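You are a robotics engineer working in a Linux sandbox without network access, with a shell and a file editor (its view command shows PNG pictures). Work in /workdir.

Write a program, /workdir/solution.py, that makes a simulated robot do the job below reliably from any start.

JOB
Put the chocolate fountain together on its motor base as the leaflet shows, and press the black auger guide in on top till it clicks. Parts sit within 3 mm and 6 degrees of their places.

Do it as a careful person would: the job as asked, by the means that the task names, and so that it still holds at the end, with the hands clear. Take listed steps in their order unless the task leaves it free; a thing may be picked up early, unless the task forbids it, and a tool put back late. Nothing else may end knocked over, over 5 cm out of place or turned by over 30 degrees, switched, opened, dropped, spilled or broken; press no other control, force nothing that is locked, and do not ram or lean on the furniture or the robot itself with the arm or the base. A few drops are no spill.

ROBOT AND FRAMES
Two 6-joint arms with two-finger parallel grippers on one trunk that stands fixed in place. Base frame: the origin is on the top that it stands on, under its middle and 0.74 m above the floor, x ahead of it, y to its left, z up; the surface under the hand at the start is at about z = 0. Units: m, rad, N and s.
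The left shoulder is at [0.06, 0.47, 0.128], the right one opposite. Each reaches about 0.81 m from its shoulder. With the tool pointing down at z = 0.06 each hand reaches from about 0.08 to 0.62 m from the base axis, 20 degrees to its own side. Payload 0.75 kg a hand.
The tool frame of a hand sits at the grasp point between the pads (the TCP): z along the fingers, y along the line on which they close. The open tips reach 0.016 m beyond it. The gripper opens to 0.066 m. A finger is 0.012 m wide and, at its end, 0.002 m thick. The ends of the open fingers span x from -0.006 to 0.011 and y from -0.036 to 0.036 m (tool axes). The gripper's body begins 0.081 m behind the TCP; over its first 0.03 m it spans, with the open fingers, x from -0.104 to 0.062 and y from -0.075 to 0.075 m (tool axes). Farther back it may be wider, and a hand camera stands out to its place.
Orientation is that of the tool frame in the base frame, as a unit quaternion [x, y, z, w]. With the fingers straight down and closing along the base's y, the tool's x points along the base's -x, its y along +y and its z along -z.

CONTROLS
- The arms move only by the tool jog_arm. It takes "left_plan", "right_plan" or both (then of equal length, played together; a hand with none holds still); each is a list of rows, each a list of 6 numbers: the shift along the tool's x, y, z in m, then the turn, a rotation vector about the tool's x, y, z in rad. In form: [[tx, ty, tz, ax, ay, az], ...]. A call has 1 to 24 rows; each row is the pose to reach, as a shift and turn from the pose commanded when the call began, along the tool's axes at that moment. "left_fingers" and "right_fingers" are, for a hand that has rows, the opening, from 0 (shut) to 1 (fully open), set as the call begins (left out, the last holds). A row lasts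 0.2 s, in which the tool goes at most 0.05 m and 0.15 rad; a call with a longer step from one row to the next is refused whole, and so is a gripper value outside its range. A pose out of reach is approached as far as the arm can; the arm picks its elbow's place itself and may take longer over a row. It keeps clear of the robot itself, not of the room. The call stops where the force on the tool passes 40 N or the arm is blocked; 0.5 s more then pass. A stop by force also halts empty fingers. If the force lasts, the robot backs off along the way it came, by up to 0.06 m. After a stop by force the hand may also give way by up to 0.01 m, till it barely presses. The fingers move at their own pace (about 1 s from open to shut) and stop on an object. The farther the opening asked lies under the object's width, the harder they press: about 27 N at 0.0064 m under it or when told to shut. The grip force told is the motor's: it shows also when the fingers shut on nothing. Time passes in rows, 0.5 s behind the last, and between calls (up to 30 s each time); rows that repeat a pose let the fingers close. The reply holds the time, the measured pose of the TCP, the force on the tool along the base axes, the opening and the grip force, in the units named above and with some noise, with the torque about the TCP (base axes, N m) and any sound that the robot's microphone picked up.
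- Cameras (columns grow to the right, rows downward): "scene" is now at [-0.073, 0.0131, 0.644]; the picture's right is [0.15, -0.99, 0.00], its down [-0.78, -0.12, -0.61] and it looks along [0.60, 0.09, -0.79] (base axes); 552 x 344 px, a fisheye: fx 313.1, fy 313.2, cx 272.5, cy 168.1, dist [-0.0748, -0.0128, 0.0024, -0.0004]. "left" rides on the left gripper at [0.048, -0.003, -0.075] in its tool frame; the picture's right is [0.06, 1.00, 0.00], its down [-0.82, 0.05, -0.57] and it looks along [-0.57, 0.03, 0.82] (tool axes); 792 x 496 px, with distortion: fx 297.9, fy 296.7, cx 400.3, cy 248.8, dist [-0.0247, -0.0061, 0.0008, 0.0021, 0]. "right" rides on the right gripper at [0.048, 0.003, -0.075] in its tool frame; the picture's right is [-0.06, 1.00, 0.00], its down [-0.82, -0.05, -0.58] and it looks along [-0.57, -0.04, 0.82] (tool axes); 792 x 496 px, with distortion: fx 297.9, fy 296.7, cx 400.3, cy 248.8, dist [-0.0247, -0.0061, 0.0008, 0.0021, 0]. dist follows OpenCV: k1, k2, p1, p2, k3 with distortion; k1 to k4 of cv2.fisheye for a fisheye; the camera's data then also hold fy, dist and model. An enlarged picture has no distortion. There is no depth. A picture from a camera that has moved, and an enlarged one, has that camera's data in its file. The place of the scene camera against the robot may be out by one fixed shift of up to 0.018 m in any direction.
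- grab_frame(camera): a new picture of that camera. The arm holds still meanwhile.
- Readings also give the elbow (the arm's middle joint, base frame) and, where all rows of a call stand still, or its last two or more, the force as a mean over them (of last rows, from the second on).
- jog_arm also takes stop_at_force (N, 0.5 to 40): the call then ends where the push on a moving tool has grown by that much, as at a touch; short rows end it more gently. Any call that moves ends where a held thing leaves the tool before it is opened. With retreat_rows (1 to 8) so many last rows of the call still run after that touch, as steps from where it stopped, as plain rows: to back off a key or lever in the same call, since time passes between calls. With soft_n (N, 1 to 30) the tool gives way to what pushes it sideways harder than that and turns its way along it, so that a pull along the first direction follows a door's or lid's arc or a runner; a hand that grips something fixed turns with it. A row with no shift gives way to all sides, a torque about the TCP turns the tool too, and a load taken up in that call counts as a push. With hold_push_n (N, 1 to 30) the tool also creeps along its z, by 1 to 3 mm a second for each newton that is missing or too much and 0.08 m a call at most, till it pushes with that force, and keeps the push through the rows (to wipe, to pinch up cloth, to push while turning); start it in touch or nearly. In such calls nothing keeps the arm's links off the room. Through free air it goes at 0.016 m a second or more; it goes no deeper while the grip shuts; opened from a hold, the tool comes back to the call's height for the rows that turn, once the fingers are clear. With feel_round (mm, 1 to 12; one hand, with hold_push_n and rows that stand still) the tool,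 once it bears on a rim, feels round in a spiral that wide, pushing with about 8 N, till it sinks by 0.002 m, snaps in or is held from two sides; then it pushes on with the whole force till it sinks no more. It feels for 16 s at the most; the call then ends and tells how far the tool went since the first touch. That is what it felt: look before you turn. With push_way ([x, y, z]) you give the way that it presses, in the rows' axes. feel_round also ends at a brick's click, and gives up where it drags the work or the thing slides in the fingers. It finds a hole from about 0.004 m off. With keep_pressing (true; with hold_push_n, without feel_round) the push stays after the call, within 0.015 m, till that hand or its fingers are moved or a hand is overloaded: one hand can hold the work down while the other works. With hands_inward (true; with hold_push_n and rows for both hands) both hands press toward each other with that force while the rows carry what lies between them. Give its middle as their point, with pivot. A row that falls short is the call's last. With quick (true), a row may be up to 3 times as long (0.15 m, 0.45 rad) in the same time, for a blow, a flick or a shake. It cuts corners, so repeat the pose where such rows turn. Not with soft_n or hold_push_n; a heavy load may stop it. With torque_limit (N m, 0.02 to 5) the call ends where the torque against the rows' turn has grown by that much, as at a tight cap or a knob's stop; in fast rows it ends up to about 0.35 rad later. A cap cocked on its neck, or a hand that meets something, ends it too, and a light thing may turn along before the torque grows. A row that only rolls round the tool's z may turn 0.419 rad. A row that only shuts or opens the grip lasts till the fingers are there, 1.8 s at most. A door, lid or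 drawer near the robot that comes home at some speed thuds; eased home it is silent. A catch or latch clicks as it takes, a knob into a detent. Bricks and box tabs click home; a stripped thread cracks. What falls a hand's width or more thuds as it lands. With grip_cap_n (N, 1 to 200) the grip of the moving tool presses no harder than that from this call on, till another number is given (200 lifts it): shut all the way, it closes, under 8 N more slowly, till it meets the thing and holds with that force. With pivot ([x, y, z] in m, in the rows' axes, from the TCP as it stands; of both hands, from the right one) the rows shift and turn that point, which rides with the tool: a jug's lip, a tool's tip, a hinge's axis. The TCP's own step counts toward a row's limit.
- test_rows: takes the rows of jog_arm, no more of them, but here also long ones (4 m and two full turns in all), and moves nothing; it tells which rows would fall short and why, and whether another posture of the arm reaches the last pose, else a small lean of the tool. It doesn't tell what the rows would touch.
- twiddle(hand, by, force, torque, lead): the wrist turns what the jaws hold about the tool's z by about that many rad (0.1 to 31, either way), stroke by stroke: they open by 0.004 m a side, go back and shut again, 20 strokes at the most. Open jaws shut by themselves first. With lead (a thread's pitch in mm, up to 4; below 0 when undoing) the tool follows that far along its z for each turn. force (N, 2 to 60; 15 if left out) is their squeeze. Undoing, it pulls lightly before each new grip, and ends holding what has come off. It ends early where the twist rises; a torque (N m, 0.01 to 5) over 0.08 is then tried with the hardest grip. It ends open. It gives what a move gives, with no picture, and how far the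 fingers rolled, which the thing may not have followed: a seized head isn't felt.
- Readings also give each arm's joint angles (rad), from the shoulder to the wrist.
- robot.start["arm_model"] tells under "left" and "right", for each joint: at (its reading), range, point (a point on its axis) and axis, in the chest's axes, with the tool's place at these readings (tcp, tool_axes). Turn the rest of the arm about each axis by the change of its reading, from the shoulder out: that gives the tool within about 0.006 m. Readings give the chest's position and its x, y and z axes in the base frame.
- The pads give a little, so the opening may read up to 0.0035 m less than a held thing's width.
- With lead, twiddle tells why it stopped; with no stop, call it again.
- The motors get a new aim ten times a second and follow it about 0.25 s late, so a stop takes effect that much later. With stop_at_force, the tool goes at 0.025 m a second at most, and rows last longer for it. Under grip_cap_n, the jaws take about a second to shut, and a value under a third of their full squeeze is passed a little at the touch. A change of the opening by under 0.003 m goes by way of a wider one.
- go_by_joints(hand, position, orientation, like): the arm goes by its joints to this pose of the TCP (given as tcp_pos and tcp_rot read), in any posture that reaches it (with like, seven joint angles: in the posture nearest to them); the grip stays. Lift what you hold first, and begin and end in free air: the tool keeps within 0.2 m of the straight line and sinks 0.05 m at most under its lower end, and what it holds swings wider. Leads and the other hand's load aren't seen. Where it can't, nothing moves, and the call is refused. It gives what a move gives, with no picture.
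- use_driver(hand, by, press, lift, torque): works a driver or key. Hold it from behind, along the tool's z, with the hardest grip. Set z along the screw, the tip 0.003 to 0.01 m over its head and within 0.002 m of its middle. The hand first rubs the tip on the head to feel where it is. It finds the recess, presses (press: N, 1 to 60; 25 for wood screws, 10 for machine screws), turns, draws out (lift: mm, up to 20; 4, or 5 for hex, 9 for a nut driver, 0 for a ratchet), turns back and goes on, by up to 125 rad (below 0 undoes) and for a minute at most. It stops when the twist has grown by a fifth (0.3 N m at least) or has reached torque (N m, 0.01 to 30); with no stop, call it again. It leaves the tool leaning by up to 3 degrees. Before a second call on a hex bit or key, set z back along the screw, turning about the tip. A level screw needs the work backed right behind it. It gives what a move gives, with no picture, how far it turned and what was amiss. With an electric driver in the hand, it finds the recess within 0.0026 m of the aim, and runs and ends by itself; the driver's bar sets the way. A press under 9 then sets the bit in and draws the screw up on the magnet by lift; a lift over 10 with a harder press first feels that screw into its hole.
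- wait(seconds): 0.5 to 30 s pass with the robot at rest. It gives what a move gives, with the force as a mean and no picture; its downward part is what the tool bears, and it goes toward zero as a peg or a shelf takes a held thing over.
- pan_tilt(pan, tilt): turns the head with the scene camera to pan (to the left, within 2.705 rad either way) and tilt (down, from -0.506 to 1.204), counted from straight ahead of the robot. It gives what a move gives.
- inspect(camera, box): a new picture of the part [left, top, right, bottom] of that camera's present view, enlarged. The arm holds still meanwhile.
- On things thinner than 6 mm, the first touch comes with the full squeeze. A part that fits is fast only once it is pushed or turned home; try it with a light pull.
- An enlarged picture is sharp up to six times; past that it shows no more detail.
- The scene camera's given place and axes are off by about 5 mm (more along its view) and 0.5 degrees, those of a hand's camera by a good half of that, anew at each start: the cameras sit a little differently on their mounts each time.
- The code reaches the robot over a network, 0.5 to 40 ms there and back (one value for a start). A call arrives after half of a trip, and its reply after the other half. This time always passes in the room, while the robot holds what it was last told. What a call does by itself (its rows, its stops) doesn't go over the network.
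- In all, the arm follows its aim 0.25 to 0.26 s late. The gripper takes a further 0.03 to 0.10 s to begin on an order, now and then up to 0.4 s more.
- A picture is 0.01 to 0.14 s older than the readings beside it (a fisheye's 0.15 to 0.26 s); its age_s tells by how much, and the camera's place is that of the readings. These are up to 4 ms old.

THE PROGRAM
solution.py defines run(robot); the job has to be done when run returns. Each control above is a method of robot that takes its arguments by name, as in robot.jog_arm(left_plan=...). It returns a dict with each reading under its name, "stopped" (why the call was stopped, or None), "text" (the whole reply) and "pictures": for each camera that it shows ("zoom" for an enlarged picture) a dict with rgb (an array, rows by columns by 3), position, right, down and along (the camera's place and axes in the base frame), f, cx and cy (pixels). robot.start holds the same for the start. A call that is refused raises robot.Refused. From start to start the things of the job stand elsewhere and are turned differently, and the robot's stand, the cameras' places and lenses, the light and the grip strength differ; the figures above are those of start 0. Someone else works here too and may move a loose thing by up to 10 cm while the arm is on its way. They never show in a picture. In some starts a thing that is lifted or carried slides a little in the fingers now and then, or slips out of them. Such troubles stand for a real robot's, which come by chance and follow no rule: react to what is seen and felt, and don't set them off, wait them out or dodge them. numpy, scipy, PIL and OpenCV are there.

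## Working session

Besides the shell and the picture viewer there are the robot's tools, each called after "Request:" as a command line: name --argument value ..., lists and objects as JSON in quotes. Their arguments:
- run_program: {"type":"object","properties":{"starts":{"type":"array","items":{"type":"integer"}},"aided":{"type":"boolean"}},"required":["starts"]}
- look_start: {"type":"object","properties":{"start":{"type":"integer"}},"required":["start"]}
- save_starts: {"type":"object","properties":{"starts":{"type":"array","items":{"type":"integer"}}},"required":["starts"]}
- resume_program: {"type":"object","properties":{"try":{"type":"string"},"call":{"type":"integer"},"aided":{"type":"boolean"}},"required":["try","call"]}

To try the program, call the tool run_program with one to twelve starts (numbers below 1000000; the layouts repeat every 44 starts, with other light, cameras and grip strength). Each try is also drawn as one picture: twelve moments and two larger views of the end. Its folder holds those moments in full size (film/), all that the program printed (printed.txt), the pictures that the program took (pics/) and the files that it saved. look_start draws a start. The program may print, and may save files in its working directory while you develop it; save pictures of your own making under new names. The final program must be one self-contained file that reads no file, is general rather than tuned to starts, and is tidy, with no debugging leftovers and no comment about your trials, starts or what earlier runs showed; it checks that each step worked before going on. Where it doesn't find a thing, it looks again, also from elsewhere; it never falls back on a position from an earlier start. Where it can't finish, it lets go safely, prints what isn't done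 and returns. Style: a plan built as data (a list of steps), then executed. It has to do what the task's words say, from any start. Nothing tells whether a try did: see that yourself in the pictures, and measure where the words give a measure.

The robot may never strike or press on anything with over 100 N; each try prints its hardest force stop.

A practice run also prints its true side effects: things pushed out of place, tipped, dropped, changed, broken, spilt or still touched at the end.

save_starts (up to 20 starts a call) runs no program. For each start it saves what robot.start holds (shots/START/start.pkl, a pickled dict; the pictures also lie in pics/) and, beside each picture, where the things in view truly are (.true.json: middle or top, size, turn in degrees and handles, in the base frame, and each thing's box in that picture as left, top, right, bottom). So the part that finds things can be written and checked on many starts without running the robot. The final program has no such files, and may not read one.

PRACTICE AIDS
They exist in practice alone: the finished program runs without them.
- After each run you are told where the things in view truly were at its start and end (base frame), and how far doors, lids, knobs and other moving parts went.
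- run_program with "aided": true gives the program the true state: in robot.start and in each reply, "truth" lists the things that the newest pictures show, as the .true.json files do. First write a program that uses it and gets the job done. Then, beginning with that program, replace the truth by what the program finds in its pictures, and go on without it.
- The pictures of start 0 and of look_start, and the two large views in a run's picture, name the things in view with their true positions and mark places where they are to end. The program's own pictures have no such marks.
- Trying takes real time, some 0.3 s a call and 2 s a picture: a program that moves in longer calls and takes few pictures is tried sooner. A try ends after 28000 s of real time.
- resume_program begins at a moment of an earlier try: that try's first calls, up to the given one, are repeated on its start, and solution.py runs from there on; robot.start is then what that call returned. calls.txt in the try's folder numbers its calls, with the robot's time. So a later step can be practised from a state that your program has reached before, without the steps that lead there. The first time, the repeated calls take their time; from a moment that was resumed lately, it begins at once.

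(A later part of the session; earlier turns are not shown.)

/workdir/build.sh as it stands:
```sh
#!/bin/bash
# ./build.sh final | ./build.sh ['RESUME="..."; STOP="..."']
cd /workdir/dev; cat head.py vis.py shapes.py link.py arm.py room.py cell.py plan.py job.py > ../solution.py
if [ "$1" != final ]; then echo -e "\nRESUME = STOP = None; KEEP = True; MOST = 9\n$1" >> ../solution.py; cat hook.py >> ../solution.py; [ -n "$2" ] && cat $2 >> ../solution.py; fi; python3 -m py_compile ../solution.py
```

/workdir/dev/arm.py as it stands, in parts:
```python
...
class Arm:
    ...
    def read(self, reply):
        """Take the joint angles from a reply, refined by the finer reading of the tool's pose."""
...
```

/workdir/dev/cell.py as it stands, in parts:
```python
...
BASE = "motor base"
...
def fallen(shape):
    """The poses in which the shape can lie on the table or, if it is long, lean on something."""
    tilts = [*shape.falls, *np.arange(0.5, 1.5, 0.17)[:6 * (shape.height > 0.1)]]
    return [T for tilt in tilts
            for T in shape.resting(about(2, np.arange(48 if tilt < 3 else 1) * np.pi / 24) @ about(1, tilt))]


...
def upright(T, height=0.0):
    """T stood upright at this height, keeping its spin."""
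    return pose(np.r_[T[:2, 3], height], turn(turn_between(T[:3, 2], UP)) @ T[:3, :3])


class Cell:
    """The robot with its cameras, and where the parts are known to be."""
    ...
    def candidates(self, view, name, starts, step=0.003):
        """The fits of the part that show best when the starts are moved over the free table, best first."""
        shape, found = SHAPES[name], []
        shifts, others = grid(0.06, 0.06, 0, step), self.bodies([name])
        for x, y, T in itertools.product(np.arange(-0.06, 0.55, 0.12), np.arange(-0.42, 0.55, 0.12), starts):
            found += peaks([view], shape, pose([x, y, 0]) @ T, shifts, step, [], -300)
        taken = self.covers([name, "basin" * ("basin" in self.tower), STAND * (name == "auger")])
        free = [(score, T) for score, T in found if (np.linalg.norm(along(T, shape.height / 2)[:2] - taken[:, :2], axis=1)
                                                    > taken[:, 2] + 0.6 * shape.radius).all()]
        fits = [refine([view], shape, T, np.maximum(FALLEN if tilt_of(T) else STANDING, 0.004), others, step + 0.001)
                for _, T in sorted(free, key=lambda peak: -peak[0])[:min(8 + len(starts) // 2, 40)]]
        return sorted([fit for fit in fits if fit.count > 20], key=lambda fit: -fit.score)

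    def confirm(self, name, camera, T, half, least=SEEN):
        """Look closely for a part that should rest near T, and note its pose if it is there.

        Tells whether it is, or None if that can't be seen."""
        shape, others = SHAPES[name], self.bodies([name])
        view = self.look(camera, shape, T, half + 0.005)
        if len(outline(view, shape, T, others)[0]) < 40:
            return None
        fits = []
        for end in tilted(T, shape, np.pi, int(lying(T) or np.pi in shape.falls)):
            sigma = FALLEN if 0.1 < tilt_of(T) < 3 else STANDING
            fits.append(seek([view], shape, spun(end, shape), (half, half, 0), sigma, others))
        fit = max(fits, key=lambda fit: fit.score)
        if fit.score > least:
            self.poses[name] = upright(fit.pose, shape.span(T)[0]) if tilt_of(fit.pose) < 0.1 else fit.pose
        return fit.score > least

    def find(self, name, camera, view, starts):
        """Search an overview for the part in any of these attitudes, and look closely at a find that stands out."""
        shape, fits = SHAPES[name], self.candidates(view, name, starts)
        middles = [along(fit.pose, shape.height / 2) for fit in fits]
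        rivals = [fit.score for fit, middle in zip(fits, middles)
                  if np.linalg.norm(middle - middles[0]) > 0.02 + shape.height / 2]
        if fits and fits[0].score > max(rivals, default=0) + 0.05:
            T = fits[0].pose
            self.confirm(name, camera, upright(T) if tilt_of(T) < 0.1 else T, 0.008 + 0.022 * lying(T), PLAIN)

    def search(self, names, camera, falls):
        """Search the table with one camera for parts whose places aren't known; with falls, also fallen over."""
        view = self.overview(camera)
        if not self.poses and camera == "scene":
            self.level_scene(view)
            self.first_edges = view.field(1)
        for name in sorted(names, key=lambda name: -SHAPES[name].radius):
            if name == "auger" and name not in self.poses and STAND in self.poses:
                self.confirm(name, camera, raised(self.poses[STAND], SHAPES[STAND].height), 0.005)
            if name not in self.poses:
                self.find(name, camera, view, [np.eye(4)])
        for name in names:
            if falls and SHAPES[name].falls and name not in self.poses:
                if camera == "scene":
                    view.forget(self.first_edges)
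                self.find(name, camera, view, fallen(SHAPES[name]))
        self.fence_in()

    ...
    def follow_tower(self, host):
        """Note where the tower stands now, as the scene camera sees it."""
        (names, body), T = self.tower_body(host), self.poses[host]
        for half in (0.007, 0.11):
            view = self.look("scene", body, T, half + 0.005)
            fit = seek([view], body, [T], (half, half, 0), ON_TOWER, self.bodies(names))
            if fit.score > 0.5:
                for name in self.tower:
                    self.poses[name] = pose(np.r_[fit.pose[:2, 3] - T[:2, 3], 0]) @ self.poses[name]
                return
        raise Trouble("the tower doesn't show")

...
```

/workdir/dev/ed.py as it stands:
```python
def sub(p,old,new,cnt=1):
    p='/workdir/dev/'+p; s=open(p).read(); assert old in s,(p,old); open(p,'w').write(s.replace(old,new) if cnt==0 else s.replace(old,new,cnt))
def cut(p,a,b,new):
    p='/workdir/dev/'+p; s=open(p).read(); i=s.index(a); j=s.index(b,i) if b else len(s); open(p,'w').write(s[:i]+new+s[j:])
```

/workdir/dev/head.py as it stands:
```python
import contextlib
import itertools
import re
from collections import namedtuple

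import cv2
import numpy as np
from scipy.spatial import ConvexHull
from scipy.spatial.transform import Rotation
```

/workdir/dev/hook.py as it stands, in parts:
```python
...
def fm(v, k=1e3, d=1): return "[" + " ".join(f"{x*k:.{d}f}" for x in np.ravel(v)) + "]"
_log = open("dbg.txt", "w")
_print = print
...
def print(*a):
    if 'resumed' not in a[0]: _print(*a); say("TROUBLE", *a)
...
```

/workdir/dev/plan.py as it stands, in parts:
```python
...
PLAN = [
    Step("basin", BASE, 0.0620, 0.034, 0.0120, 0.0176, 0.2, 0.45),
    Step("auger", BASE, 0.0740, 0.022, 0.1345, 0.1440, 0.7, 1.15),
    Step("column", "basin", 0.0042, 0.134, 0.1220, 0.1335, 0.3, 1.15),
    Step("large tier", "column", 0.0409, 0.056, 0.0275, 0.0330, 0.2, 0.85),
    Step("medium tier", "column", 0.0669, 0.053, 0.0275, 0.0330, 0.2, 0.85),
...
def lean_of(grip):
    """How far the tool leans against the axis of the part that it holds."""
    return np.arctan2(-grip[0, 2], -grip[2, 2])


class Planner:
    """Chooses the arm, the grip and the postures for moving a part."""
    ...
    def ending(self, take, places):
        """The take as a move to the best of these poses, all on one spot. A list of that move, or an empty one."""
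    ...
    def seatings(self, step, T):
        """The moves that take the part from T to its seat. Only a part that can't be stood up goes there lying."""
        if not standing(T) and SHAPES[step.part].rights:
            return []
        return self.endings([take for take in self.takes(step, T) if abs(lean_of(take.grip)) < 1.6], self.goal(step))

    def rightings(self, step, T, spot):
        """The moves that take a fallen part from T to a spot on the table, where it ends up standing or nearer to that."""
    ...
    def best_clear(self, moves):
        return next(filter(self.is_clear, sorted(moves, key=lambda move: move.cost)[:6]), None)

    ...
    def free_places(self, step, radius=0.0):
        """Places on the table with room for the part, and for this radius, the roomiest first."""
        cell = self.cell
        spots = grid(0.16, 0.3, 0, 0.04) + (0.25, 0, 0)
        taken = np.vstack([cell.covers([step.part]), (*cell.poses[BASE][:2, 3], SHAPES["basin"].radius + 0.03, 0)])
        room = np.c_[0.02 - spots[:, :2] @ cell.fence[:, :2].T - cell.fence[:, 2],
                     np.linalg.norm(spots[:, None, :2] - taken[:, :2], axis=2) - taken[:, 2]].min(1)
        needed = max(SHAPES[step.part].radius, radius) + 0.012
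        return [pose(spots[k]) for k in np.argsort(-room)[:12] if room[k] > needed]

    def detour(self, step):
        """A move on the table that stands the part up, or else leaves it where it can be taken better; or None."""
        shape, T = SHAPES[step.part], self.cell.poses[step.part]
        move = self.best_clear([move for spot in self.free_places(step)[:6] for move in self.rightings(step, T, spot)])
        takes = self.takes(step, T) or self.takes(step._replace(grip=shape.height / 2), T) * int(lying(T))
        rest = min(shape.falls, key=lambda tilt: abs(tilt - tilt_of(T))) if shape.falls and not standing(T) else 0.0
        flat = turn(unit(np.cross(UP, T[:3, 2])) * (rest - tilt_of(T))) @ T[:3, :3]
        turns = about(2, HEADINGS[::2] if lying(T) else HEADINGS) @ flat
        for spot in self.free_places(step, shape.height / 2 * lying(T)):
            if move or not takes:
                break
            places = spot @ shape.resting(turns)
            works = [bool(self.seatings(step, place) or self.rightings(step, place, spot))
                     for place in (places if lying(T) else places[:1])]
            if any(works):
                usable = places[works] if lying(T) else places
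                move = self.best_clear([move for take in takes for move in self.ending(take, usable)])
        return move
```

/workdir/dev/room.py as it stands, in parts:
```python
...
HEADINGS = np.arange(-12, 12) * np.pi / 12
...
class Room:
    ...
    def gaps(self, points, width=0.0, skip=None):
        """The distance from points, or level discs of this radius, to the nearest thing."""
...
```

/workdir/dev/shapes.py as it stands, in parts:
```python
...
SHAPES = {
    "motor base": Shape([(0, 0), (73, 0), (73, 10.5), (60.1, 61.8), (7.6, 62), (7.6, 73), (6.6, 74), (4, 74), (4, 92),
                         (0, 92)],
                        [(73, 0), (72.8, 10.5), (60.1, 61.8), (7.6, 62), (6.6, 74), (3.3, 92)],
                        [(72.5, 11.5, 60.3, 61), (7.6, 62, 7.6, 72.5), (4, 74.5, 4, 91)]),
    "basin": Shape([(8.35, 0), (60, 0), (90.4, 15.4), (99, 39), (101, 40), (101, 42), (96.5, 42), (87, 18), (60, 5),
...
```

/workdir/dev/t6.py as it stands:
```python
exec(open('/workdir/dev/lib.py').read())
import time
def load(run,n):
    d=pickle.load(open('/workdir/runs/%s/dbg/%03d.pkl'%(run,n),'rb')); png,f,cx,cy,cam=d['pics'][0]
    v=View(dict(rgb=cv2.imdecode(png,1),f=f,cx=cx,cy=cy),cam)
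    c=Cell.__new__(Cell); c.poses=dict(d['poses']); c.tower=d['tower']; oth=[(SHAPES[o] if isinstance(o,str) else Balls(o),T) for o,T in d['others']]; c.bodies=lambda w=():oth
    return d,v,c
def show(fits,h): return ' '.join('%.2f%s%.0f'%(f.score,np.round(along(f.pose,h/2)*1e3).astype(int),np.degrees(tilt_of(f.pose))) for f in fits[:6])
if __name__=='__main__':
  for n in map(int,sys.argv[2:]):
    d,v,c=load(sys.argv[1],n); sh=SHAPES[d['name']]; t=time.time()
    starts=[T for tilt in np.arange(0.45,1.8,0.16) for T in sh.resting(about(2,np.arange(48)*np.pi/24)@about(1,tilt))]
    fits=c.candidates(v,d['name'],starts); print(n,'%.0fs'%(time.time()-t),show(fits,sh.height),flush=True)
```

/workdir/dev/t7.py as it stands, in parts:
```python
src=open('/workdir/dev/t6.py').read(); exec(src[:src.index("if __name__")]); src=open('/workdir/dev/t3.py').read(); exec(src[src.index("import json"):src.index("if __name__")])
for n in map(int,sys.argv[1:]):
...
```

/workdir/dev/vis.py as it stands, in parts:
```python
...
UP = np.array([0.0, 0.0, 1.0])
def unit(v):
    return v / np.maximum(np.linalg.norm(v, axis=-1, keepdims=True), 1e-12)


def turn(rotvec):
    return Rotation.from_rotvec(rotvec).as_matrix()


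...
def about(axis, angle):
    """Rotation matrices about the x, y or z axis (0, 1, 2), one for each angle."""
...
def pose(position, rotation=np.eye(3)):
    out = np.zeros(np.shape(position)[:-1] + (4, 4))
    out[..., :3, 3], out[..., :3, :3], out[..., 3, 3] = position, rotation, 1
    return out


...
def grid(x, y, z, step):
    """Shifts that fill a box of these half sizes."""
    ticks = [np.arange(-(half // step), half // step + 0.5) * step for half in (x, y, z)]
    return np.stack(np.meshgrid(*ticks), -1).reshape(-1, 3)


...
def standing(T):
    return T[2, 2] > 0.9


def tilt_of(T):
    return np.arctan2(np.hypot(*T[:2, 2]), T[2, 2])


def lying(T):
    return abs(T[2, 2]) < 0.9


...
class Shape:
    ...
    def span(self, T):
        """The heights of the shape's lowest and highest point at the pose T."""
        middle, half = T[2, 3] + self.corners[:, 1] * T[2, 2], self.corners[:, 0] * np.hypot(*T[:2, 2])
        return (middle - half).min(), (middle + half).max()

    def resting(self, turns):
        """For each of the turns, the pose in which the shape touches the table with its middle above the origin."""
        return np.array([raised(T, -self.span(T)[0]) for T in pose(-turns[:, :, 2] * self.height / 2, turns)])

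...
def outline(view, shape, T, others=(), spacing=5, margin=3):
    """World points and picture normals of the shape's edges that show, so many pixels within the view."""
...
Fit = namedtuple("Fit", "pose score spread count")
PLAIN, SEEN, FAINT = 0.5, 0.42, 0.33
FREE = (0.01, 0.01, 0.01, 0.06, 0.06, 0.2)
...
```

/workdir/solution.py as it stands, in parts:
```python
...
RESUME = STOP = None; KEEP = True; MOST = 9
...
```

```bash
cd /workdir/dev; cat ed.py; cat > /tmp/e.py <<'EOF'
exec(open('ed.py').read())
sub('cell.py', """        if fit.score > least:
            self.poses[name] = upright(fit.pose, shape.span(T)[0]) if tilt_of(fit.pose) < 0.1 else fit.pose
        return fit.score > least
""", """        if fit.score <= least:
            return False
        self.poses[name] = upright(fit.pose, shape.span(T)[0]) if tilt_of(fit.pose) < 0.1 else fit.pose
        return True
""")
sub('cell.py', """        return sorted([fit for fit in fits if fit.count > 20], key=lambda fit: -fit.score)
""", """        shown = [fit for fit in fits if fit.count > max(20, 0.4 * len(outline(view, shape, fit.pose, margin=-300)[0]))]
        return sorted(shown, key=lambda fit: -fit.score)
""")
sub('cell.py', """            if fit.score > 0.5:
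                for name in self.tower:
                    self.poses[name] = pose(np.r_[fit.pose[:2, 3] - T[:2, 3], 0]) @ self.poses[name]
""", """            shift = (fit.pose[:3, 3] - T[:3, 3]) * (1, 1, 0)
            if fit.score > (FAINT if half > 0.01 and np.linalg.norm(shift) < 0.004 else PLAIN):
                for name in self.tower:
                    self.poses[name] = pose(shift) @ self.poses[name]
""")
sub('cell.py', '''    """The poses in which the shape can lie on the table or, if it is long, lean on something."""
    tilts = [*shape.falls, *np.arange(0.5, 1.5, 0.17)[:6 * (shape.height > 0.1)]]
''', '''    """The poses in which the shape can lie on the table or lean on something."""
    tilts = [*shape.falls, *(np.arange(0.5, 1.5, 0.17) if shape.height > 0.1 else (0.15, 0.3))]
''')
sub('cell.py', "if falls and SHAPES[name].falls and name not in self.poses:", "if falls and name not in self.poses:")
sub('plan.py', """        takes = self.takes(step, T) or self.takes(step._replace(grip=shape.height / 2), T) * int(lying(T))
""", """        grips = [step.grip, *shape.height * np.array([0.5, 0.7, 0.3, 0.1])] if lying(T) else [step.grip]
        takes = next(filter(None, (self.takes(step._replace(grip=grip), T) for grip in grips)), [])
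""")
EOF
python3 /tmp/e.py; cat lib.py feas2.py; cat > t8.py <<'EOF'
# plan from a saved state: t8.py run state part
exec(open('/workdir/dev/lib.py').read())
import time
def cell_at(run,n):
    st=pickle.load(open(f'/workdir/runs/{run}/state_{n}.pkl','rb'))
    class R: start=st['start']
    c=Cell(R); c.__dict__.update(st['cell'])
    for h,a in c.arms.items(): a.linkage.shoulder=st['arms'][h].pop('shoulder'); a.__dict__.update(st['arms'][h])
    return c
if __name__=='__main__':
    c=cell_at(sys.argv[1],sys.argv[2]); P=Planner(c); step=next(s for s in PLAN if s.part==sys.argv[3]); T=c.poses[step.part]; sh=SHAPES[step.part]
    print(np.round(T[:3,3],3),np.round(T[:3,2],2))
    for g in [step.grip,*sh.height*np.array([.5,.7,.3,.1])]:
        tk=P.takes(step._replace(grip=g),T); print('%.3f'%g,[(m.arm.side[0],round(m.cost,2),round(np.degrees(lean_of(m.grip)))) for m in tk])
    t=time.time(); m=P.detour(step); print(m and (m.arm.side,m.step.grip,np.round(m.place[:3,3],3),np.round(m.place[:3,2],2)),time.time()-t)
EOF
python3 t8.py 031_start0 160 auger;  python3 t8.py 031_start1 330 column
```

```text
def sub(p,old,new,cnt=1):
    p='/workdir/dev/'+p; s=open(p).read(); assert old in s,(p,old); open(p,'w').write(s.replace(old,new) if cnt==0 else s.replace(old,new,cnt))
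def cut(p,a,b,new):
    p='/workdir/dev/'+p; s=open(p).read(); i=s.index(a); j=s.index(b,i) if b else len(s); open(p,'w').write(s[:i]+new+s[j:])
import os
for _f in ('head','vis','shapes','link','arm','room','cell','plan','job','tools'):
    exec(open('/workdir/dev/%s.py'%_f).read())
src=open('/workdir/dev/feas.py').read(); exec(src[:src.index("if __name__")])
def case(a):
    n,name,tilt=a; rng=np.random.default_rng(n*7+len(name)); job,c=layout(n); t=time.time()
    for step in PLAN:
        if step.part==name: break
        c.poses[step.part]=job.planner.goal(step,0); c.tower.append(step.part)
    job.withdraw(); sh=SHAPES[name]; home=c.poses.pop(name)[:3,3]
    for _ in range(200):
        R=about(2,rng.uniform(0,6.3))@about(1,tilt); mid=home*(1,1,0)+np.r_[rng.normal(0,0.05,2),0]
        T=pose(mid-R[:,2]*sh.height/2,R); T=raised(T,-sh.span(T)[0])
        cov=np.array(sh.cover(T)); oth=np.vstack([c.covers(['basin']),(0.06,0.47,0.11,0),(0.06,-0.47,0.11,0),(-0.07,0,0.06,0)])
        if (np.linalg.norm(cov[:,None,:2]-oth[:,:2],axis=2)>cov[:,None,2]+oth[:,2]).all(): break
    c.poses[name]=T; c.fence_in()
    out='t%d '%len(job.planner.takes(step,T))
    for _ in range(4):
        m=job.planner.direct(step)
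        if m: out+='dir '+desc(m); break
        m=job.planner.detour(step)
        if not m: out+='---'; break
        out+='det '+desc(m)+'>%.0f '%np.degrees(tilt_of(m.place)); c.poses[name]=upright(m.place) if tilt_of(m.place)<max(sh.rights,default=0)+0.1 else m.place
    return '%2d %-11s %.2f at %s d%.0f %s %.0fs'%(n,name,tilt,np.round(mid[:2],2),1e3*np.linalg.norm(mid[:2]-c.poses[BASE][:2,3]),out,time.time()-t)
if __name__=='__main__':
    from multiprocessing import Pool
    kinds=[('auger',np.pi/2),('column',1.63),('crown',np.pi),('auger guide',1.94),('auger guide',np.pi)]
    with Pool(2) as p: print('\n'.join(p.map(case,[(n,*k) for k in kinds[:1]+[('auger',0.85),('column',1.3)] for n in (0,6,8,13,22,3,4,5)],1)))
[0.182 0.294 0.018] [ 0.96 -0.26 -0.06]
0.135 []
0.071 []
0.099 []
0.043 []
0.014 [('l', np.float64(1.8), 86)]
None 0.4658052921295166
[ 0.07  -0.088  0.031] [-0.03 -1.   -0.09]
0.122 [('r', np.float64(2.6), -127), ('r', np.float64(2.33), -119), ('r', np.float64(2.14), -111), ('r', np.float64(2.06), -103)]
0.074 [('l', np.float64(4.06), -135), ('l', np.float64(4.09), -127), ('l', np.float64(1.62), 119), ('l', np.float64(1.83), 127), ('l', np.float64(2.31), 135), ('l', np.float64(3.57), 143), ('l', np.float64(5.4), 151), ('r', np.float64(2.24), -135), ('r', np.float64(1.82), -127), ('r', np.float64(1.61), -119), ('r', np.float64(1.48), -111), ('r', np.float64(2.85), 87), ('r', np.float64(1.38), -103), ('r', np.float64(2.9), 95), ('r', np.float64(1.31), -95), ('r', np.float64(3.03), 103), ('r', np.float64(1.19), -87), ('r', np.float64(3.57), 111), ('r', np.float64(3.79), 119), ('r', np.float64(4.0), 127), ('r', np.float64(4.22), 135), ('r', np.float64(4.45), 143)]
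0.104 [('l', np.float64(2.51), 127), ('l', np.float64(2.74), 135), ('r', np.float64(2.7), -135), ('r', np.float64(2.47), -127), ('r', np.float64(2.27), -119), ('r', np.float64(2.08), -111), ('r', np.float64(1.92), -103), ('r', np.float64(1.77), -95)]
0.044 [('l', np.float64(4.73), -143), ('l', np.float64(3.48), -135), ('l', np.float64(3.34), -127), ('l', np.float64(3.45), -119), ('l', np.float64(2.35), 103), ('l', np.float64(1.26), 111), ('l', np.float64(1.45), 119), ('l', np.float64(1.65), 127), ('l', np.float64(2.03), 135), ('l', np.float64(3.86), 143), ('r', np.float64(2.57), -143), ('r', np.float64(1.86), -135), ('r', np.float64(1.64), -127), ('r', np.float64(2.56), 71), ('r', np.float64(1.44), -119), ('r', np.float64(2.22), 79), ('r', np.float64(1.26), -111), ('r', np.float64(2.43), 87), ('r', np.float64(1.08), -103), ('r', np.float64(2.64), 95), ('r', np.float64(0.92), -95), ('r', np.float64(2.91), 103), ('r', np.float64(0.77), -87), ('r', np.float64(3.12), 111), ('r', np.float64(0.69), -79), ('r', np.float64(3.34), 119), ('r', np.float64(1.76), -71), ('r', np.float64(3.56), 127), ('r', np.float64(3.79), 135)]
0.015 [('l', np.float64(4.91), -143), ('l', np.float64(3.52), -135), ('l', np.float64(3.24), -127), ('l', np.float64(3.26), -119), ('l', np.float64(3.14), -111), ('l', np.float64(1.9), 95), ('l', np.float64(1.09), 103), ('l', np.float64(1.26), 111), ('l', np.float64(1.45), 119), ('l', np.float64(1.65), 127), ('l', np.float64(2.14), 135), ('l', np.float64(4.6), 143), ('r', np.float64(2.53), 55), ('r', np.float64(1.86), -135), ('r', np.float64(1.94), 63), ('r', np.float64(1.64), -127), ('r', np.float64(1.97), 71), ('r', np.float64(1.44), -119), ('r', np.float64(2.2), 79), ('r', np.float64(1.26), -111), ('r', np.float64(2.4), 87), ('r', np.float64(1.08), -103),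 ('r', np.float64(2.6), 95), ('r', np.float64(0.92), -95), ('r', np.float64(2.81), 103), ('r', np.float64(0.77), -87), ('r', np.float64(3.02), 111), ('r', np.float64(0.64), -79), ('r', np.float64(3.23), 119), ('r', np.float64(0.55), -71), ('r', np.float64(3.46), 127), ('r', np.float64(1.39), -63), ('r', np.float64(4.04), 135), ('r', np.float64(2.54), -55)]
None 0.31691837310791016
```

```bash
cd /workdir/dev; cat > /tmp/e.py <<'EOF'
exec(open('ed.py').read())
cut('plan.py', """        cell = self.cell
        spots = grid(0.16, 0.3""", "        needed = max(", """        spots = grid(0.2, 0.4, 0, 0.04) + (0.25, 0, 0)
        tower = (*self.cell.poses[BASE][:2, 3], SHAPES["basin"].radius + 0.03, 0.1)
        room = self.cell.room(self.cell.arms["left"], [step.part], [tower]).gaps(spots)
""")
sub('plan.py', "radius) + 0.012", "radius) + 0.015")
sub('t8.py', "tk=P.takes(step._replace(grip=g),T); print('%.3f'%g,[(m.arm.side[0],round(m.cost,2),round(np.degrees(lean_of(m.grip)))) for m in tk])", "tk=P.takes(step._replace(grip=g),T); print('%.3f'%g,len(tk),end='; ')")
EOF
python3 /tmp/e.py; python3 t8.py 031_start0 160 auger;  python3 t8.py 031_start1 330 column; grep -vE "confirm|RIVAL" ../runs/031_start3/dbg.txt | sed -n '/c205/,/c290/p' | cut -c1-170 | grep -vE " go miss|aim_at" | head -50
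```

```text
[0.182 0.294 0.018] [ 0.96 -0.26 -0.06]
0.135 0; 0.071 0; 0.099 0; 0.043 0; 0.014 1; None 5.722713232040405
[ 0.07  -0.088  0.031] [-0.03 -1.   -0.09]
0.122 4; 0.074 22; 0.104 8; 0.044 29; 0.015 34; None 3.2570126056671143
c205 TROUBLE Trouble: dropped.
c205 ===== again state_205 real 397s cpu 28s {'left': '[2 -4 11 5 -4 38]', 'right': '[-13 -5 9 86 -4 -36]'}
c207   left travel_ miss [0.9 -1.8 -7.6 -7.6 33.6] F [5.0 -0.2 4.2] gap [0.0]
c208   fingers left 0.066 gap [66.0]
c209 #89 follow_tower Stack score 0.68 n798 moved [-0.4 0.4 0.6 0.0 -4.7]
c222 #99 candidates column 1 0s 0.27[352 -437]0 0.24[357 -443]0 0.22[378 -466]0 0.20[372 -460]0 true [0.36, 0.139, 0.026]
c224 #102 candidates column 336 54s 0.48[357 142]96 0.36[262 -51]92 0.27[316 113]56 0.25[314 124]50 true [0.36, 0.139, 0.026]
c226 #105 follow_tower Stack score 0.68 n798 moved [0.0 -0.0 0.6 0.1 -4.7]
c226 move column 1.72 left [-0.65 -0.14 2.03 -0.37 0.79 0.71] [-0.30 0.42 1.50 -0.80 2.00 -0.86] [0 0 142] lean -63
c227   left travel_ miss [1.5 1.6 7.6 -12.3 -23.2] F [1.5 1.0 2.9] gap [66.0]
c230   gauge 3 [2.0 8.0 5.9 6.8 5.5 1.0] q [-0.66 -0.11 2.02 -0.39 0.80 0.67] lead [-0.6 -12.1 -10.0 0.3 -0.3 -7.0]
c232 #106 look_before_grip column score 0.62 n475 moved [-2.8 -2.9 2.6 -10.5 -5.6]
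c233   left bring_ miss [0.3 1.3 -0.9 2.5 3.6] F [0.6 -1.7 3.8] gap [66.0]
c235 #107 look_before_grip column score 0.57 n655 moved [-1.0 1.1 1.0 8.0 3.9]
c236   left approach_ miss [-2.1 1.3 -1.0 2.4 -2.8] F [1.5 -1.4 3.6] gap [66.0]
c238 #108 look_before_grip column score 0.59 n585 moved [-0.7 -0.0 0.4 -1.2 -0.7]
c239   left land_ miss [-0.3 -1.3 0.1 -1.8 5.5] F [2.1 -0.4 2.4] gap [66.0]
c241 #109 look_before_grip column score 0.60 n582 moved [0.3 0.0 0.1 -0.8 -0.3]
c242   fingers left 0.000 gap [39.5]
c243   left pick_ miss [3.5 -4.1 7.5 -25.4 -18.9] F [0.4 0.4 -8.6] gap [39.5]
c245 #110 check_grip column score 0.19 n502 moved [8.7 -5.9 -1.4 28.0 13.5]
c246 #111 check_grip column score 0.70 n74 moved [-3.8 18.2 -73.1 575.4 238.6]
c246   pads at [0.4 0.3 123.4] up 0.531
c247   left travel_ miss [-3.2 0.9 -1.4 9.5 7.8] F [-7.5 7.6 -5.5] gap [39.5]
c250   gauge 3 [4.9 12.4 8.0 1.3 1.0 1.0] q [-0.71 0.35 1.28 0.02 1.97 0.04] lead [-1.2 -20.6 -14.8 -0.1 8.6 -2.2]
c252 #112 check_grip column score 0.79 n102 moved [0.8 -0.5 2.0 -4.4 -11.6]
c252   pads at [0.0 -0.0 121.4] up 0.999
c253   left bring_ miss [0.4 0.9 0.1 0.1 -2.3] F [0.7 -1.7 0.3] gap [39.5]
c255   press (3, 2.6)  F [-2.7 2.4 -4.8] gap [39.5] z 132.6
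c256   fingers left 0.059 gap [59.3]
c257   left rise_ miss [-0.3 -0.1 -3.4 5.5 7.9] F [0.3 -0.8 -3.4] gap [59.3]
c258   left travel_ miss [2.9 -0.9 -2.3 -6.9 5.6] F [5.2 -0.4 3.9] gap [59.3]
c259   fingers left 0.066 gap [66.0]
c260 #113 follow_tower Stack score 0.69 n798 moved [-0.0 -0.0 0.6 -0.0 -4.5]
c269 #123 train_on_tower Stack score 0.57 n735 moved [0.1 0.5 0.3 4.5 0.6]
c270 #124 train_on_tower Stack score 0.63 n949 moved [-0.1 -1.4 0.7 -4.3 1.5]
c270 move column 0.12 left [-0.62 -0.27 1.98 -0.16 1.04 0.39] [-1.21 0.20 0.84 0.00 1.68 -0.00] [0 0 76] lean 24
c271   left travel_ miss [0.8 0.7 7.2 -4.0 -17.8] F [1.5 -0.4 2.5] gap [66.0]
c274   gauge 3 [3.4 5.8 9.7 2.2 2.2 1.0] q [-0.63 -0.24 1.98 -0.18 1.04 0.36] lead [1.3 -9.5 -12.6 -0.6 0.2 -0.5]
c276 #125 look_before_grip column score 0.78 n558 moved [-0.9 -1.0 -1.4 3.7 -2.4]
c277   left bring_ miss [-0.4 -0.4 0.3 -0.6 -0.4] F [1.3 0.0 3.1] gap [66.0]
c279 #126 look_before_grip column score 0.75 n679 moved [-0.2 0.2 -0.0 -0.6 -0.0]
c280   left approach_ miss [-0.5 0.4 -0.6 0.8 2.1] F [0.5 -0.9 3.3] gap [66.0]
c282 #127 look_before_grip column score 0.73 n696 moved [-0.2 -0.2 0.2 0.9 1.6]
c283   fingers left 0.000 gap [40.0]
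c284   left pick_ miss [0.3 -1.4 2.8 -11.6 -12.0] F [0.8 -1.3 -7.6] gap [40.0]
c286 #128 check_grip column score 0.73 n643 moved [0.1 -0.1 0.4 -0.4 -2.4]
c286   pads at [-0.4 -0.4 121.7] up 1.000
c287   left travel_ miss [3.0 -0.7 -0.3 0.0 -2.2] F [-3.6 9.9 -11.9] gap [40.0]
```

```bash
cd /workdir/dev; cat > /tmp/t.py <<'EOF'
import sys
src=open('/workdir/dev/t8.py').read(); exec(src[:src.index("if __name__")])
for run,n,name in (('031_start1',330,'column'),('031_start0',160,'auger')):
    c=cell_at(run,n); self=P=Planner(c); step=next(s for s in PLAN if s.part==name); T=c.poses[name]; shape=SHAPES[name]
    print([np.round(p[:2,3],2).tolist() for p in P.free_places(step)], [np.round(p[:2,3],2).tolist() for p in P.free_places(step,shape.height/2)])
    rest = min(shape.falls, key=lambda tilt: abs(tilt - tilt_of(T)))
    flat = turn(unit(np.cross(UP, T[:3, 2])) * (rest - tilt_of(T))) @ T[:3, :3]
    turns = about(2, HEADINGS[::2]) @ flat
    for spot in P.free_places(step, shape.height/2)[:12:3]:
        places = spot @ shape.resting(turns)
        works = [bool(self.seatings(step, place) or self.rightings(step, place, spot)) for place in places]
        out=[]
        if any(works):
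          for g in [step.grip,*shape.height*np.array([.5,.3,.1])]:
            ms=[m for take in P.takes(step._replace(grip=g),T) for m in P.ending(take,places[works])]; out.append((len(ms),bool(P.best_clear(ms))))
        print(np.round(spot[:2,3],2),np.int8(works),out)
EOF
python3 /tmp/t.py
```

```text
[[0.29, 0.36], [0.33, 0.36], [0.25, 0.36], [0.29, 0.4], [0.33, 0.4], [0.33, 0.32], [0.25, 0.4], [0.05, 0.08], [0.21, 0.36], [0.05, -0.12], [0.05, 0.16], [0.05, 0.12]] [[0.29, 0.36], [0.33, 0.36], [0.25, 0.36]]
[0.29 0.36] [1 1 1 0 0 1 1 1 1 0 0 1] [(0, False), (4, True), (4, True), (4, True)]
[[0.41, 0.4], [0.37, 0.4], [0.41, 0.36], [0.33, 0.4], [0.45, 0.36], [0.45, 0.32], [0.45, 0.4], [0.37, 0.36], [0.33, 0.36], [0.29, 0.36], [0.25, 0.36], [0.29, -0.12]] [[0.41, 0.4], [0.37, 0.4], [0.41, 0.36], [0.33, 0.4], [0.45, 0.36], [0.45, 0.32], [0.45, 0.4]]
[0.41 0.4 ] [1 1 1 1 1 1 0 0 0 1 1 1] [(0, False), (0, False), (0, False), (0, False)]
[0.33 0.4 ] [1 1 1 1 1 1 1 1 1 1 0 0] [(0, False), (0, False), (0, False), (0, False)]
[0.45 0.4 ] [1 1 1 1 1 1 0 0 0 1 1 1] [(0, False), (0, False), (0, False), (0, False)]
```

```bash
cd /workdir/dev; cat > /tmp/e.py <<'EOF'
exec(open('ed.py').read())
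cut('plan.py', "    def detour(self, step):", None, '''    def shifting(self, step, T):
        """A move that leaves the part as it is, but at a place from which it can be taken better; or None."""
        shape, takes = SHAPES[step.part], []
        for grip in shape.height * np.array([0.5, 0.7, 0.3, 0.85, 0.15]) if lying(T) else [step.grip]:
            takes += [take._replace(cost=take.cost + 20 * abs(grip - shape.height / 2))
                      for take in self.takes(step._replace(grip=grip), T)]
        rest = min(shape.falls, key=lambda tilt: abs(tilt - tilt_of(T))) if shape.falls and not standing(T) else 0.0
        flat = turn(unit(np.cross(UP, T[:3, 2])) * (rest - tilt_of(T))) @ T[:3, :3]
        turns = about(2, HEADINGS[::2] if lying(T) else HEADINGS) @ flat
        for spot in self.free_places(step, shape.height / 2 * lying(T)) if takes else []:
            places = spot @ shape.resting(turns)
            works = [bool(self.seatings(step, place) or self.rightings(step, place, spot))
                     for place in (places if lying(T) else places[:1])]
            if any(works):
                usable = places[works] if lying(T) else places
                move = self.best_clear([move for take in takes for move in self.ending(take, usable)])
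                if move:
                    return move
        return None

    def detour(self, step):
        """A move on the table that stands the part up, or else shifts it; or None."""
        T = self.cell.poses[step.part]
        rightings = [move for spot in self.free_places(step)[:6] for move in self.rightings(step, T, spot)]
        return self.best_clear(rightings) or self.shifting(step, T)
''')
EOF
python3 /tmp/e.py; python3 t8.py 031_start0 160 auger;  python3 t8.py 031_start1 330 column; python3 - <<'EOF'
import sys
src=open('/workdir/dev/t6.py').read(); exec(src[:src.index("if __name__")])
import glob,re
for run in ('031_start9',):
    ns=[int(re.search(r'#(\d+)',l)[1]) for l in open(f'/workdir/runs/{run}/dbg.txt') if 'candidates large tier 1 ' in l]
    print(ns)
print([l[:200] for l in open(f'/workdir/runs/031_start9/dbg.txt') if 'candidates large' in l or 'confirm large' in l][4:12])
EOF
```

```text
[0.182 0.294 0.018] [ 0.96 -0.26 -0.06]
0.135 0; 0.071 0; 0.099 0; 0.043 0; 0.014 1; None 6.281414031982422
[ 0.07  -0.088  0.031] [-0.03 -1.   -0.09]
0.122 4; 0.074 22; 0.104 8; 0.044 29; 0.015 34; ('left', np.float64(0.044399999999999995), array([0.227, 0.399, 0.031]), array([ 0.85, -0.52, -0.06])) 1.9163777828216553
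[7, 136, 153, 157, 160, 164, 167, 170, 173, 186, 190, 193, 197, 200, 204, 207]
['c320 #135 confirm large tier score 0.08 n334 moved [-12.2 -9.4 -0.1 -0.0 -0.2] at [442 -247 16] tilt 0\n', 'c326 #136 candidates large tier 1 0s 0.75[400 -221]0 0.42[393 -222]0 0.37[504 -67]0 0.36[507 -56]0 true [0.402, -0.227, 0.017]\n', 'c327 #137 confirm large tier score 0.75 n351 moved [0.4 -0.4 -2.2 -0.2 -0.1] at [400 -222 14] tilt 0\n', 'c365 #153 candidates large tier 1 0s 0.38[501 -56]0 0.34[509 -56]0 0.31[74 543]0 0.21[510 86]0 true [0.275, -0.169, 0.028]\n', 'c366 #154 confirm large tier score 0.30 n345 moved [7.6 -0.4 0.1 -0.7 -0.4] at [509 -56 17] tilt 0\n', 'c374 #157 candidates large tier 1 1s 0.36[390 -459]0 0.34[292 -462]0 0.34[101 -362]0 0.33[576 -435]0 true [0.275, -0.169, 0.028]\n', 'c383 #160 candidates large tier 1 1s 0.33[-76 520]0 0.26[-96 513]0 0.23[-39 300]0 0.19[396 -374]0 true [0.275, -0.169, 0.028]\n', 'c384 #161 confirm large tier score 0.22 n229 moved [2.5 3.2 -0.0 -0.6 -0.1] at [-74 523 16] tilt 0\n']
```

```bash
cd /workdir; python3 - <<'EOF'
exec(open('dev/ed.py').read())
sub('hook.py', "_log = open(", "if isinstance(RESUME, dict): RESUME = '/workdir/runs/' + RESUME[int(re.search(r'start(\\d+)', os.getcwd())[1])] + '.pkl'\n_log = open(")
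EOF
./build.sh 'RESUME={9:"031_start9/state_350",1:"031_start1/state_330"}; MOST=7; STOP={9:"medium tier",1:"large tier"}[int(re.search(r"start(\d+)", __import__("os").getcwd())[1])]'; ls runs | tail -3; grep -n "^350\|^ *350\|^330" runs/031_start9/calls.txt | head -3
```

```text
031_start21
031_start3
031_start9
330:330 384.4 s inspect
350:350 410.8 s jog_arm
```

Request:
resume_program --try "031_start9" --call 350 --aided true

```text
start 9: the program ran to its end; ended at 647 s after 142 calls; force stops 0; side effects: none; picture: runs/032_start9/film.png
truly, at the start (base frame, m): fountain motor base middle [0.168, 0.032, 0.046], turned -96.0 degrees; fountain basin middle [0.348, 0.282, 0.021], turned -91.0 degrees; auger middle [0.126, 0.325, 0.083], turned -60.0 degrees; fountain column middle [0.175, 0.203, 0.074], turned -7.0 degrees; large tier middle [0.457, -0.244, 0.017], turned 178.0 degrees; medium tier middle [0.373, 0.016, 0.017], turned -104.0 degrees; small tier middle [0.101, -0.153, 0.017], turned 99.0 degrees; crown middle [0.265, -0.182, 0.011], turned 152.0 degrees; auger guide middle [0.389, 0.135, 0.017], turned 74.0 degrees; leaflet middle [0.569, 0.06, 0.133], turned -90.0 degrees; auger stand middle [0.126, 0.325, 0.015], turned -60.0 degrees; purple tea tin middle [0.295, -0.39, 0.03], turned -65.0 degrees; green tea tin middle [0.385, -0.39, 0.03], turned -92.0 degrees
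truly, at the end (base frame, m): fountain motor base middle [0.168, 0.033, 0.046], turned -96.0 degrees; fountain basin middle [0.169, 0.033, 0.083], turned -122.0 degrees; auger middle [0.168, 0.032, 0.145], turned -152.0 degrees; fountain column middle [0.169, 0.033, 0.14], turned 3.0 degrees; large tier middle [0.168, 0.034, 0.124], turned -135.0 degrees; medium tier middle [0.373, 0.016, 0.017], turned -104.0 degrees; small tier middle [0.101, -0.153, 0.017], turned 99.0 degrees; crown middle [0.306, -0.126, 0.011], turned 178.0 degrees; auger guide middle [0.389, 0.135, 0.017], turned 74.0 degrees; purple tea tin middle [0.295, -0.39, 0.03], turned -65.0 degrees; green tea tin middle [0.385, -0.39, 0.03], turned -92.0 degrees; red tea tin middle [0.295, -0.475, 0.03], turned -74.0 degrees; auger stand middle [0.126, 0.326, 0.015], turned -60.0 degrees; yellow tea tin middle [0.385, -0.475, 0.03], turned -101.0 degrees; tea scoop middle [0.195, -0.48, 0.009], turned -90.0 degrees; blue tea tin middle [0.295, -0.56, 0.03], turned -83.0 degrees
```

Request:
resume_program --try "031_start1" --call 330 --aided true

```text
start 1: the program ran to its end; ended at 819 s after 186 calls; force stops 0; side effects: none; picture: runs/033_start1/film.png
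truly, at the start (base frame, m): fountain motor base middle [0.249, 0.136, 0.046], turned -98.0 degrees; fountain basin middle [0.296, 0.355, 0.021], turned -92.0 degrees; auger middle [-0.007, 0.261, 0.083], turned -110.0 degrees; fountain column middle [0.063, 0.103, 0.074], turned 116.0 degrees; large tier middle [0.293, -0.177, 0.017], turned -101.0 degrees; medium tier middle [0.34, -0.015, 0.017], turned -90.0 degrees; small tier middle [0.137, -0.195, 0.017], turned 5.0 degrees; crown middle [0.111, -0.023, 0.011], turned 39.0 degrees; auger guide middle [0.139, 0.299, 0.017], turned -133.0 degrees; black tea tin middle [0.335, -0.51, 0.03], turned -110.0 degrees; yellow tea tin middle [0.335, -0.425, 0.03], turned -101.0 degrees; green tea tin middle [0.335, -0.34, 0.03], turned -92.0 degrees; blue tea tin middle [0.245, -0.51, 0.03], turned -83.0 degrees; red tea tin middle [0.245, -0.425, 0.03], turned -74.0 degrees; purple tea tin middle [0.245, -0.34, 0.03], turned -65.0 degrees; leaflet middle [0.519, -0.68, 0.133], turned -90.0 degrees
truly, at the end (base frame, m): fountain motor base middle [0.249, 0.136, 0.046], turned -98.0 degrees; fountain basin middle [0.249, 0.136, 0.083], turned -121.0 degrees; auger middle [0.249, 0.136, 0.145], turned -135.0 degrees; fountain column middle [0.249, 0.136, 0.14], turned -110.0 degrees; large tier middle [0.293, -0.177, 0.017], turned -101.0 degrees; medium tier middle [0.34, -0.015, 0.017], turned -90.0 degrees; small tier middle [0.137, -0.195, 0.017], turned 5.0 degrees; crown middle [0.134, -0.052, 0.011], turned -2.0 degrees; auger guide middle [0.139, 0.299, 0.017], turned -133.0 degrees; green tea tin middle [0.335, -0.34, 0.03], turned -92.0 degrees; purple tea tin middle [0.245, -0.34, 0.03], turned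 -65.0 degrees; yellow tea tin middle [0.335, -0.425, 0.03], turned -101.0 degrees; red tea tin middle [0.245, -0.425, 0.03], turned -74.0 degrees; black tea tin middle [0.335, -0.51, 0.03], turned -110.0 degrees; blue tea tin middle [0.245, -0.51, 0.03], turned -83.0 degrees; tea scoop middle [0.145, -0.43, 0.009], turned -90.0 degrees
```

```bash
cd /workdir; ./sum.py 032 | cut -c1-200; grep -E "candidates|move |check_grip|pads at|press|see_on" runs/032_start9/dbg.txt | cut -c1-170 | head -34; echo; grep -E "candidates|move |pads at|press|see_on" runs/033_start1/dbg.txt | cut -c1-170 | head -30
```

```text
032_start9 again R p2 0.63 0.9/-0.2/5 | mediu  p0 1.00 
      c492 END real 846s
033_start1 again LLL p3 0.46 0.4/-0.3/5 | large  p0 1.00 
      c516 END real 860s
c365 #153 candidates large tier 1 0s 0.54[276 -168]0 0.43[281 -164]0 0.38[501 -56]0 0.34[509 -56]0 true [0.275, -0.169, 0.028]
c366 #155 candidates crown 1 0s 0.51[518 -67]0 0.48[281 -171]0 0.47[522 -57]0 0.44[287 -174]0 true [0.306, -0.126, 0.011]
c366 #156 candidates large tier 96 17s 0.86[274 -165]9 0.86[274 -165]9 0.86[274 -165]9 0.86[274 -165]9 true [0.275, -0.169, 0.028]
c367 #158 candidates crown 97 16s  true [0.306, -0.126, 0.011]
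c375 #161 candidates crown 1 1s 0.32[593 -468]0 0.31[-74 -412]0 0.29[101 -363]0 0.28[95 -387]0 true [0.306, -0.126, 0.011]
c375 #162 candidates crown 97 14s 0.63[-58 -370]18 0.61[537 -471]18 0.61[545 -471]18 0.60[528 -468]18 true [0.306, -0.126, 0.011]
c384 #165 candidates crown 1 1s 0.33[294 -373]0 0.32[399 -373]0 0.24[586 597]0 0.24[123 588]0 true [0.306, -0.126, 0.011]
c384 #166 candidates crown 97 16s 0.60[-46 371]18 0.56[-37 371]18 0.42[294 -373]22 0.41[397 -373]10 true [0.306, -0.126, 0.011]
c394 #171 candidates crown 1 1s 0.34[281 -478]0 0.34[391 -366]0 0.31[379 -369]0 0.25[90 -348]0 true [0.306, -0.126, 0.011]
c394 #172 candidates crown 97 15s 0.54[92 -359]20 0.53[114 -372]20 0.52[93 -358]20 0.51[91 -363]19 true [0.306, -0.126, 0.011]
c404 #177 candidates crown 1 1s 0.26[71 354]0 0.17[496 -19]0 0.15[499 -27]0 0.07[345 -243]0 true [0.306, -0.126, 0.011]
c405 #180 candidates crown 97 15s 0.22[499 -27]16 0.21[500 -27]17 0.21[499 -28]16 0.21[498 -30]16 true [0.306, -0.126, 0.011]
c415 #185 candidates crown 1 1s 0.33[309 -465]0 0.24[523 -84]0 0.23[529 -89]0 0.20[-44 -33]0 true [0.306, -0.126, 0.011]
c416 #188 candidates crown 97 14s 0.39[528 -90]18 0.39[529 -90]19 0.39[521 -83]18 0.38[522 -84]18 true [0.306, -0.126, 0.011]
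c426 #193 candidates crown 1 1s 0.27[424 -408]0 0.19[-17 15]0 0.17[-34 38]0 0.12[4 -36]0 true [0.306, -0.126, 0.011]
c427 #196 candidates crown 97 13s 0.29[-17 18]20 0.28[-17 18]20 0.27[-15 19]20 0.27[-51 60]16 true [0.306, -0.126, 0.011]
c432 move large tier 1.28 right [0.96 -0.12 2.20 -0.03 0.62 0.02] [1.34 0.42 0.82 0.04 1.63 -0.13] [0 0 60] lean 16
c448 #203 check_grip large tier score 0.68 n279 moved [0.9 -0.3 0.2 7.1 0.1]
c448   pads at [-0.7 -0.7 26.9] up 0.988
c456 #204 check_grip large tier score 0.65 n278 moved [-0.2 -0.2 -0.2 1.3 0.7]
c456   pads at [-1.0 -0.6 27.1] up 1.000
c469   aim_at press moved [0.0 0.0 -0.2] F [1.5 4.0 1.5] [1.0 1.5 0.4] dt 0.8
c469   press (7, 3.6)  F [1.0 1.5 0.4] gap [56.8] z 154.3
c482   aim_at press moved [-0.1 -0.3 0.0] F [2.3 0.2 8.7] [0.1 -0.2 -1.3] dt 0.7
c482   press (7, 3.6)  F [0.1 -0.2 -1.3] gap [56.8] z 144.2
c492 #215 see_on_tower large tier score 0.73 n565 moved [0.0 0.2 -0.2 3.2 -0.3] SEAT [-0.5 0.7 -0.2 4.1 2.3] ERR [0.5 -0.3 -0.8] tilt 0 A [-1.0 -0.8 1.1] [-0.2 -0.0 0.0]

c345 #188 candidates crown 1 0s 0.73[135 -57]0 0.57[131 -57]0 0.50[468 -25]0 0.49[468 -37]0 true [0.134, -0.052, 0.011]
c347 move column 1.96 left [-1.55 0.70 0.90 -0.02 1.26 0.05] [-0.33 -0.65 2.35 -0.07 1.14 0.24] [0 0 82] lean 111
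c368   pads at [-0.9 -1.1 43.5] up -0.102
c374   pads at [-3.3 0.4 42.9] up -0.054
c379   aim_at press moved [-0.4 0.2 -0.4] F [-0.5 -2.3 1.2] [-0.9 -0.7 -3.0] dt 0.8
c379   press (3, 2.6)  F [-0.9 -0.7 -3.0] gap [54.8] z 50.1
c390 move column 3.99 left [-0.66 0.05 1.80 0.36 1.63 -0.15] [-0.78 0.28 1.93 0.90 2.04 -2.44] [0 0 142] lean 80
c408   pads at [0.8 0.1 123.4] up 0.022
c415   pads at [-0.6 1.2 123.0] up 0.993
c418   aim_at press moved [0.0 0.1 0.2] F [-1.0 -0.9 -0.9] [-2.1 2.3 -3.7] dt 0.8
c418   press (3, 2.6)  F [-2.1 2.3 -3.7] gap [39.2] z 134.4
c434 move column 0.01 left [-0.22 -0.45 2.10 -0.00 1.21 0.00] [-1.03 0.01 1.06 -0.04 1.79 0.11] [0 0 76] lean 16
c450   pads at [1.1 -0.5 120.7] up 1.000
c458   pads at [-0.5 -0.3 120.7] up 1.000
c471   aim_at press moved [-0.6 0.6 -0.6] F [4.0 -6.2 0.4] [-1.4 3.1 -4.4] dt 0.8
c471   press (7, 3.6)  F [-1.4 3.1 -4.4] gap [40.0] z 275.0
c485   aim_at press moved [0.0 -0.2 -1.2] F [2.6 -5.3 0.7] [1.3 -3.4 -0.7] dt 0.8
c485   press (7, 3.6)  F [1.3 -3.4 -0.7] gap [40.0] z 222.5
c505   aim_at press moved [-0.2 0.2 0.0] F [-0.4 -0.1 5.0] [3.4 -4.6 -0.5] dt 0.7
c505   press (7, 3.6)  F [3.4 -4.6 -0.5] gap [40.0] z 198.3
c516 #247 see_on_tower column score 0.62 n1110 moved [0.5 0.4 -1.3 -7.8 -10.2] SEAT [0.4 -0.0 -0.3 3.7 -3.8] ERR [0.1 -0.3 -0.1] tilt 0 A [1.5 0.6 -2.0] [0.2 0.3 -0.0]
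```

```bash
cd /workdir; grep -hE "confirm" runs/03[123]*/dbg.txt | python3 -c "
import sys,re,collections
rows=[]
for l in sys.stdin:
    m=re.search(r'confirm (.*) score ([\d.]+) n(\d+).* at \[(\S+) (\S+) (\S+)\] tilt (\d+)',l)
    if m: rows.append((m[1],float(m[2]),int(m[3]),int(m[4]),int(m[5]),int(m[7])))
for r in sorted(set(r for r in rows if 0.43<r[1]<0.62 and r[5]<170),key=lambda r:-r[1]): print(r,end=' ')
"
```

```text
('column', 0.58, 259, 358, 143, 95) ('auger', 0.57, 273, 252, 276, 86) ('auger guide', 0.57, 179, 251, -137, 109) ('auger', 0.56, 253, 254, 274, 87) ('auger', 0.56, 274, 252, 276, 86) ('auger', 0.53, 378, 185, 191, 89) ('column', 0.52, 309, 335, -49, 31) ('column', 0.51, 320, 335, -47, 31) ('column', 0.51, 303, 334, -49, 30) ('auger guide', 0.48, 140, 470, -30, 0) ('auger guide', 0.47, 137, 520, -66, 0) ('auger guide', 0.45, 133, 573, -119, 0) ('auger guide', 0.45, 132, 573, -14, 0) ('auger guide', 0.45, 132, 573, -114, 0) ('auger guide', 0.45, 133, 569, -139, 0) ('auger guide', 0.45, 138, 528, -63, 0) ('auger guide', 0.44, 131, 567, -23, 0) ('auger guide', 0.44, 132, 575, -127, 0) 
```

```bash
cd /workdir/dev; cat > /tmp/e.py <<'EOF'
exec(open('ed.py').read())
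sub('vis.py', "PLAIN, SEEN, FAINT = 0.5, 0.42, 0.33", "SURE, PLAIN, SEEN, FAINT = 0.54, 0.5, 0.42, 0.33")
sub('cell.py', "0.008 + 0.022 * lying(T), PLAIN)", "0.008 + 0.022 * lying(T), SURE)")
EOF
python3 /tmp/e.py; cd ..; ./build.sh final; awk 'length>120{print FILENAME": "FNR": "length}' solution.py; python3 -m pyflakes solution.py 2>&1 | head; python3 - <<'EOF'
import re,ast
s=open('/workdir/solution.py').read(); t=ast.parse(s)
names=[n.name for n in ast.walk(t) if isinstance(n,(ast.FunctionDef,ast.ClassDef))]+[x.id for n in t.body if isinstance(n,ast.Assign) for tg in n.targets for x in ast.walk(tg) if isinstance(x,ast.Name)]
print([n for n in set(names) if len(re.findall(r'\b'+n+r'\b',s))<2])
print(len(s.split('\n')))
EOF
sed -n 36,40p dev/link.py; cat -A dev/head.py | tail -3; head -4 dev/shapes.py | cat -A | cut -c1-60; grep -n "^# ---" solution.py
```

```text
solution.py: 1050: 122
solution.py: 1303: 123
solution.py: 1648: 121
python3.13: No module named pyflakes
[]
1776
        self.bend = np.arctan2(upper[:2] @ (np.cos(waist), np.sin(waist)), upper[2]) - model["at"][1]
        self.limits = np.array(model["range"])[JOINTS].T + [[0.12], [-0.12]]
        self.limits[0, [2, 4]] = self.bend + LEAST_KNEE, LEAST_WRIST_BEND

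    def links(self, q):
from scipy.spatial import ConvexHull$
from scipy.spatial.transform import Rotation$
$
$
$
def tier_shape(rim, bore):$
    collar = bore + 3.1$
11:# ---------------------------------------------------------------- geometry
105:# ---------------------------------------------------------------- shapes
265:# ---------------------------------------------------------------- pictures
515:# ---------------------------------------------------------------- arms
815:# ---------------------------------------------------------------- planning
929:# ---------------------------------------------------------------- looking
1196:# ---------------------------------------------------------------- the plan and its moves
1361:# ---------------------------------------------------------------- the job
```

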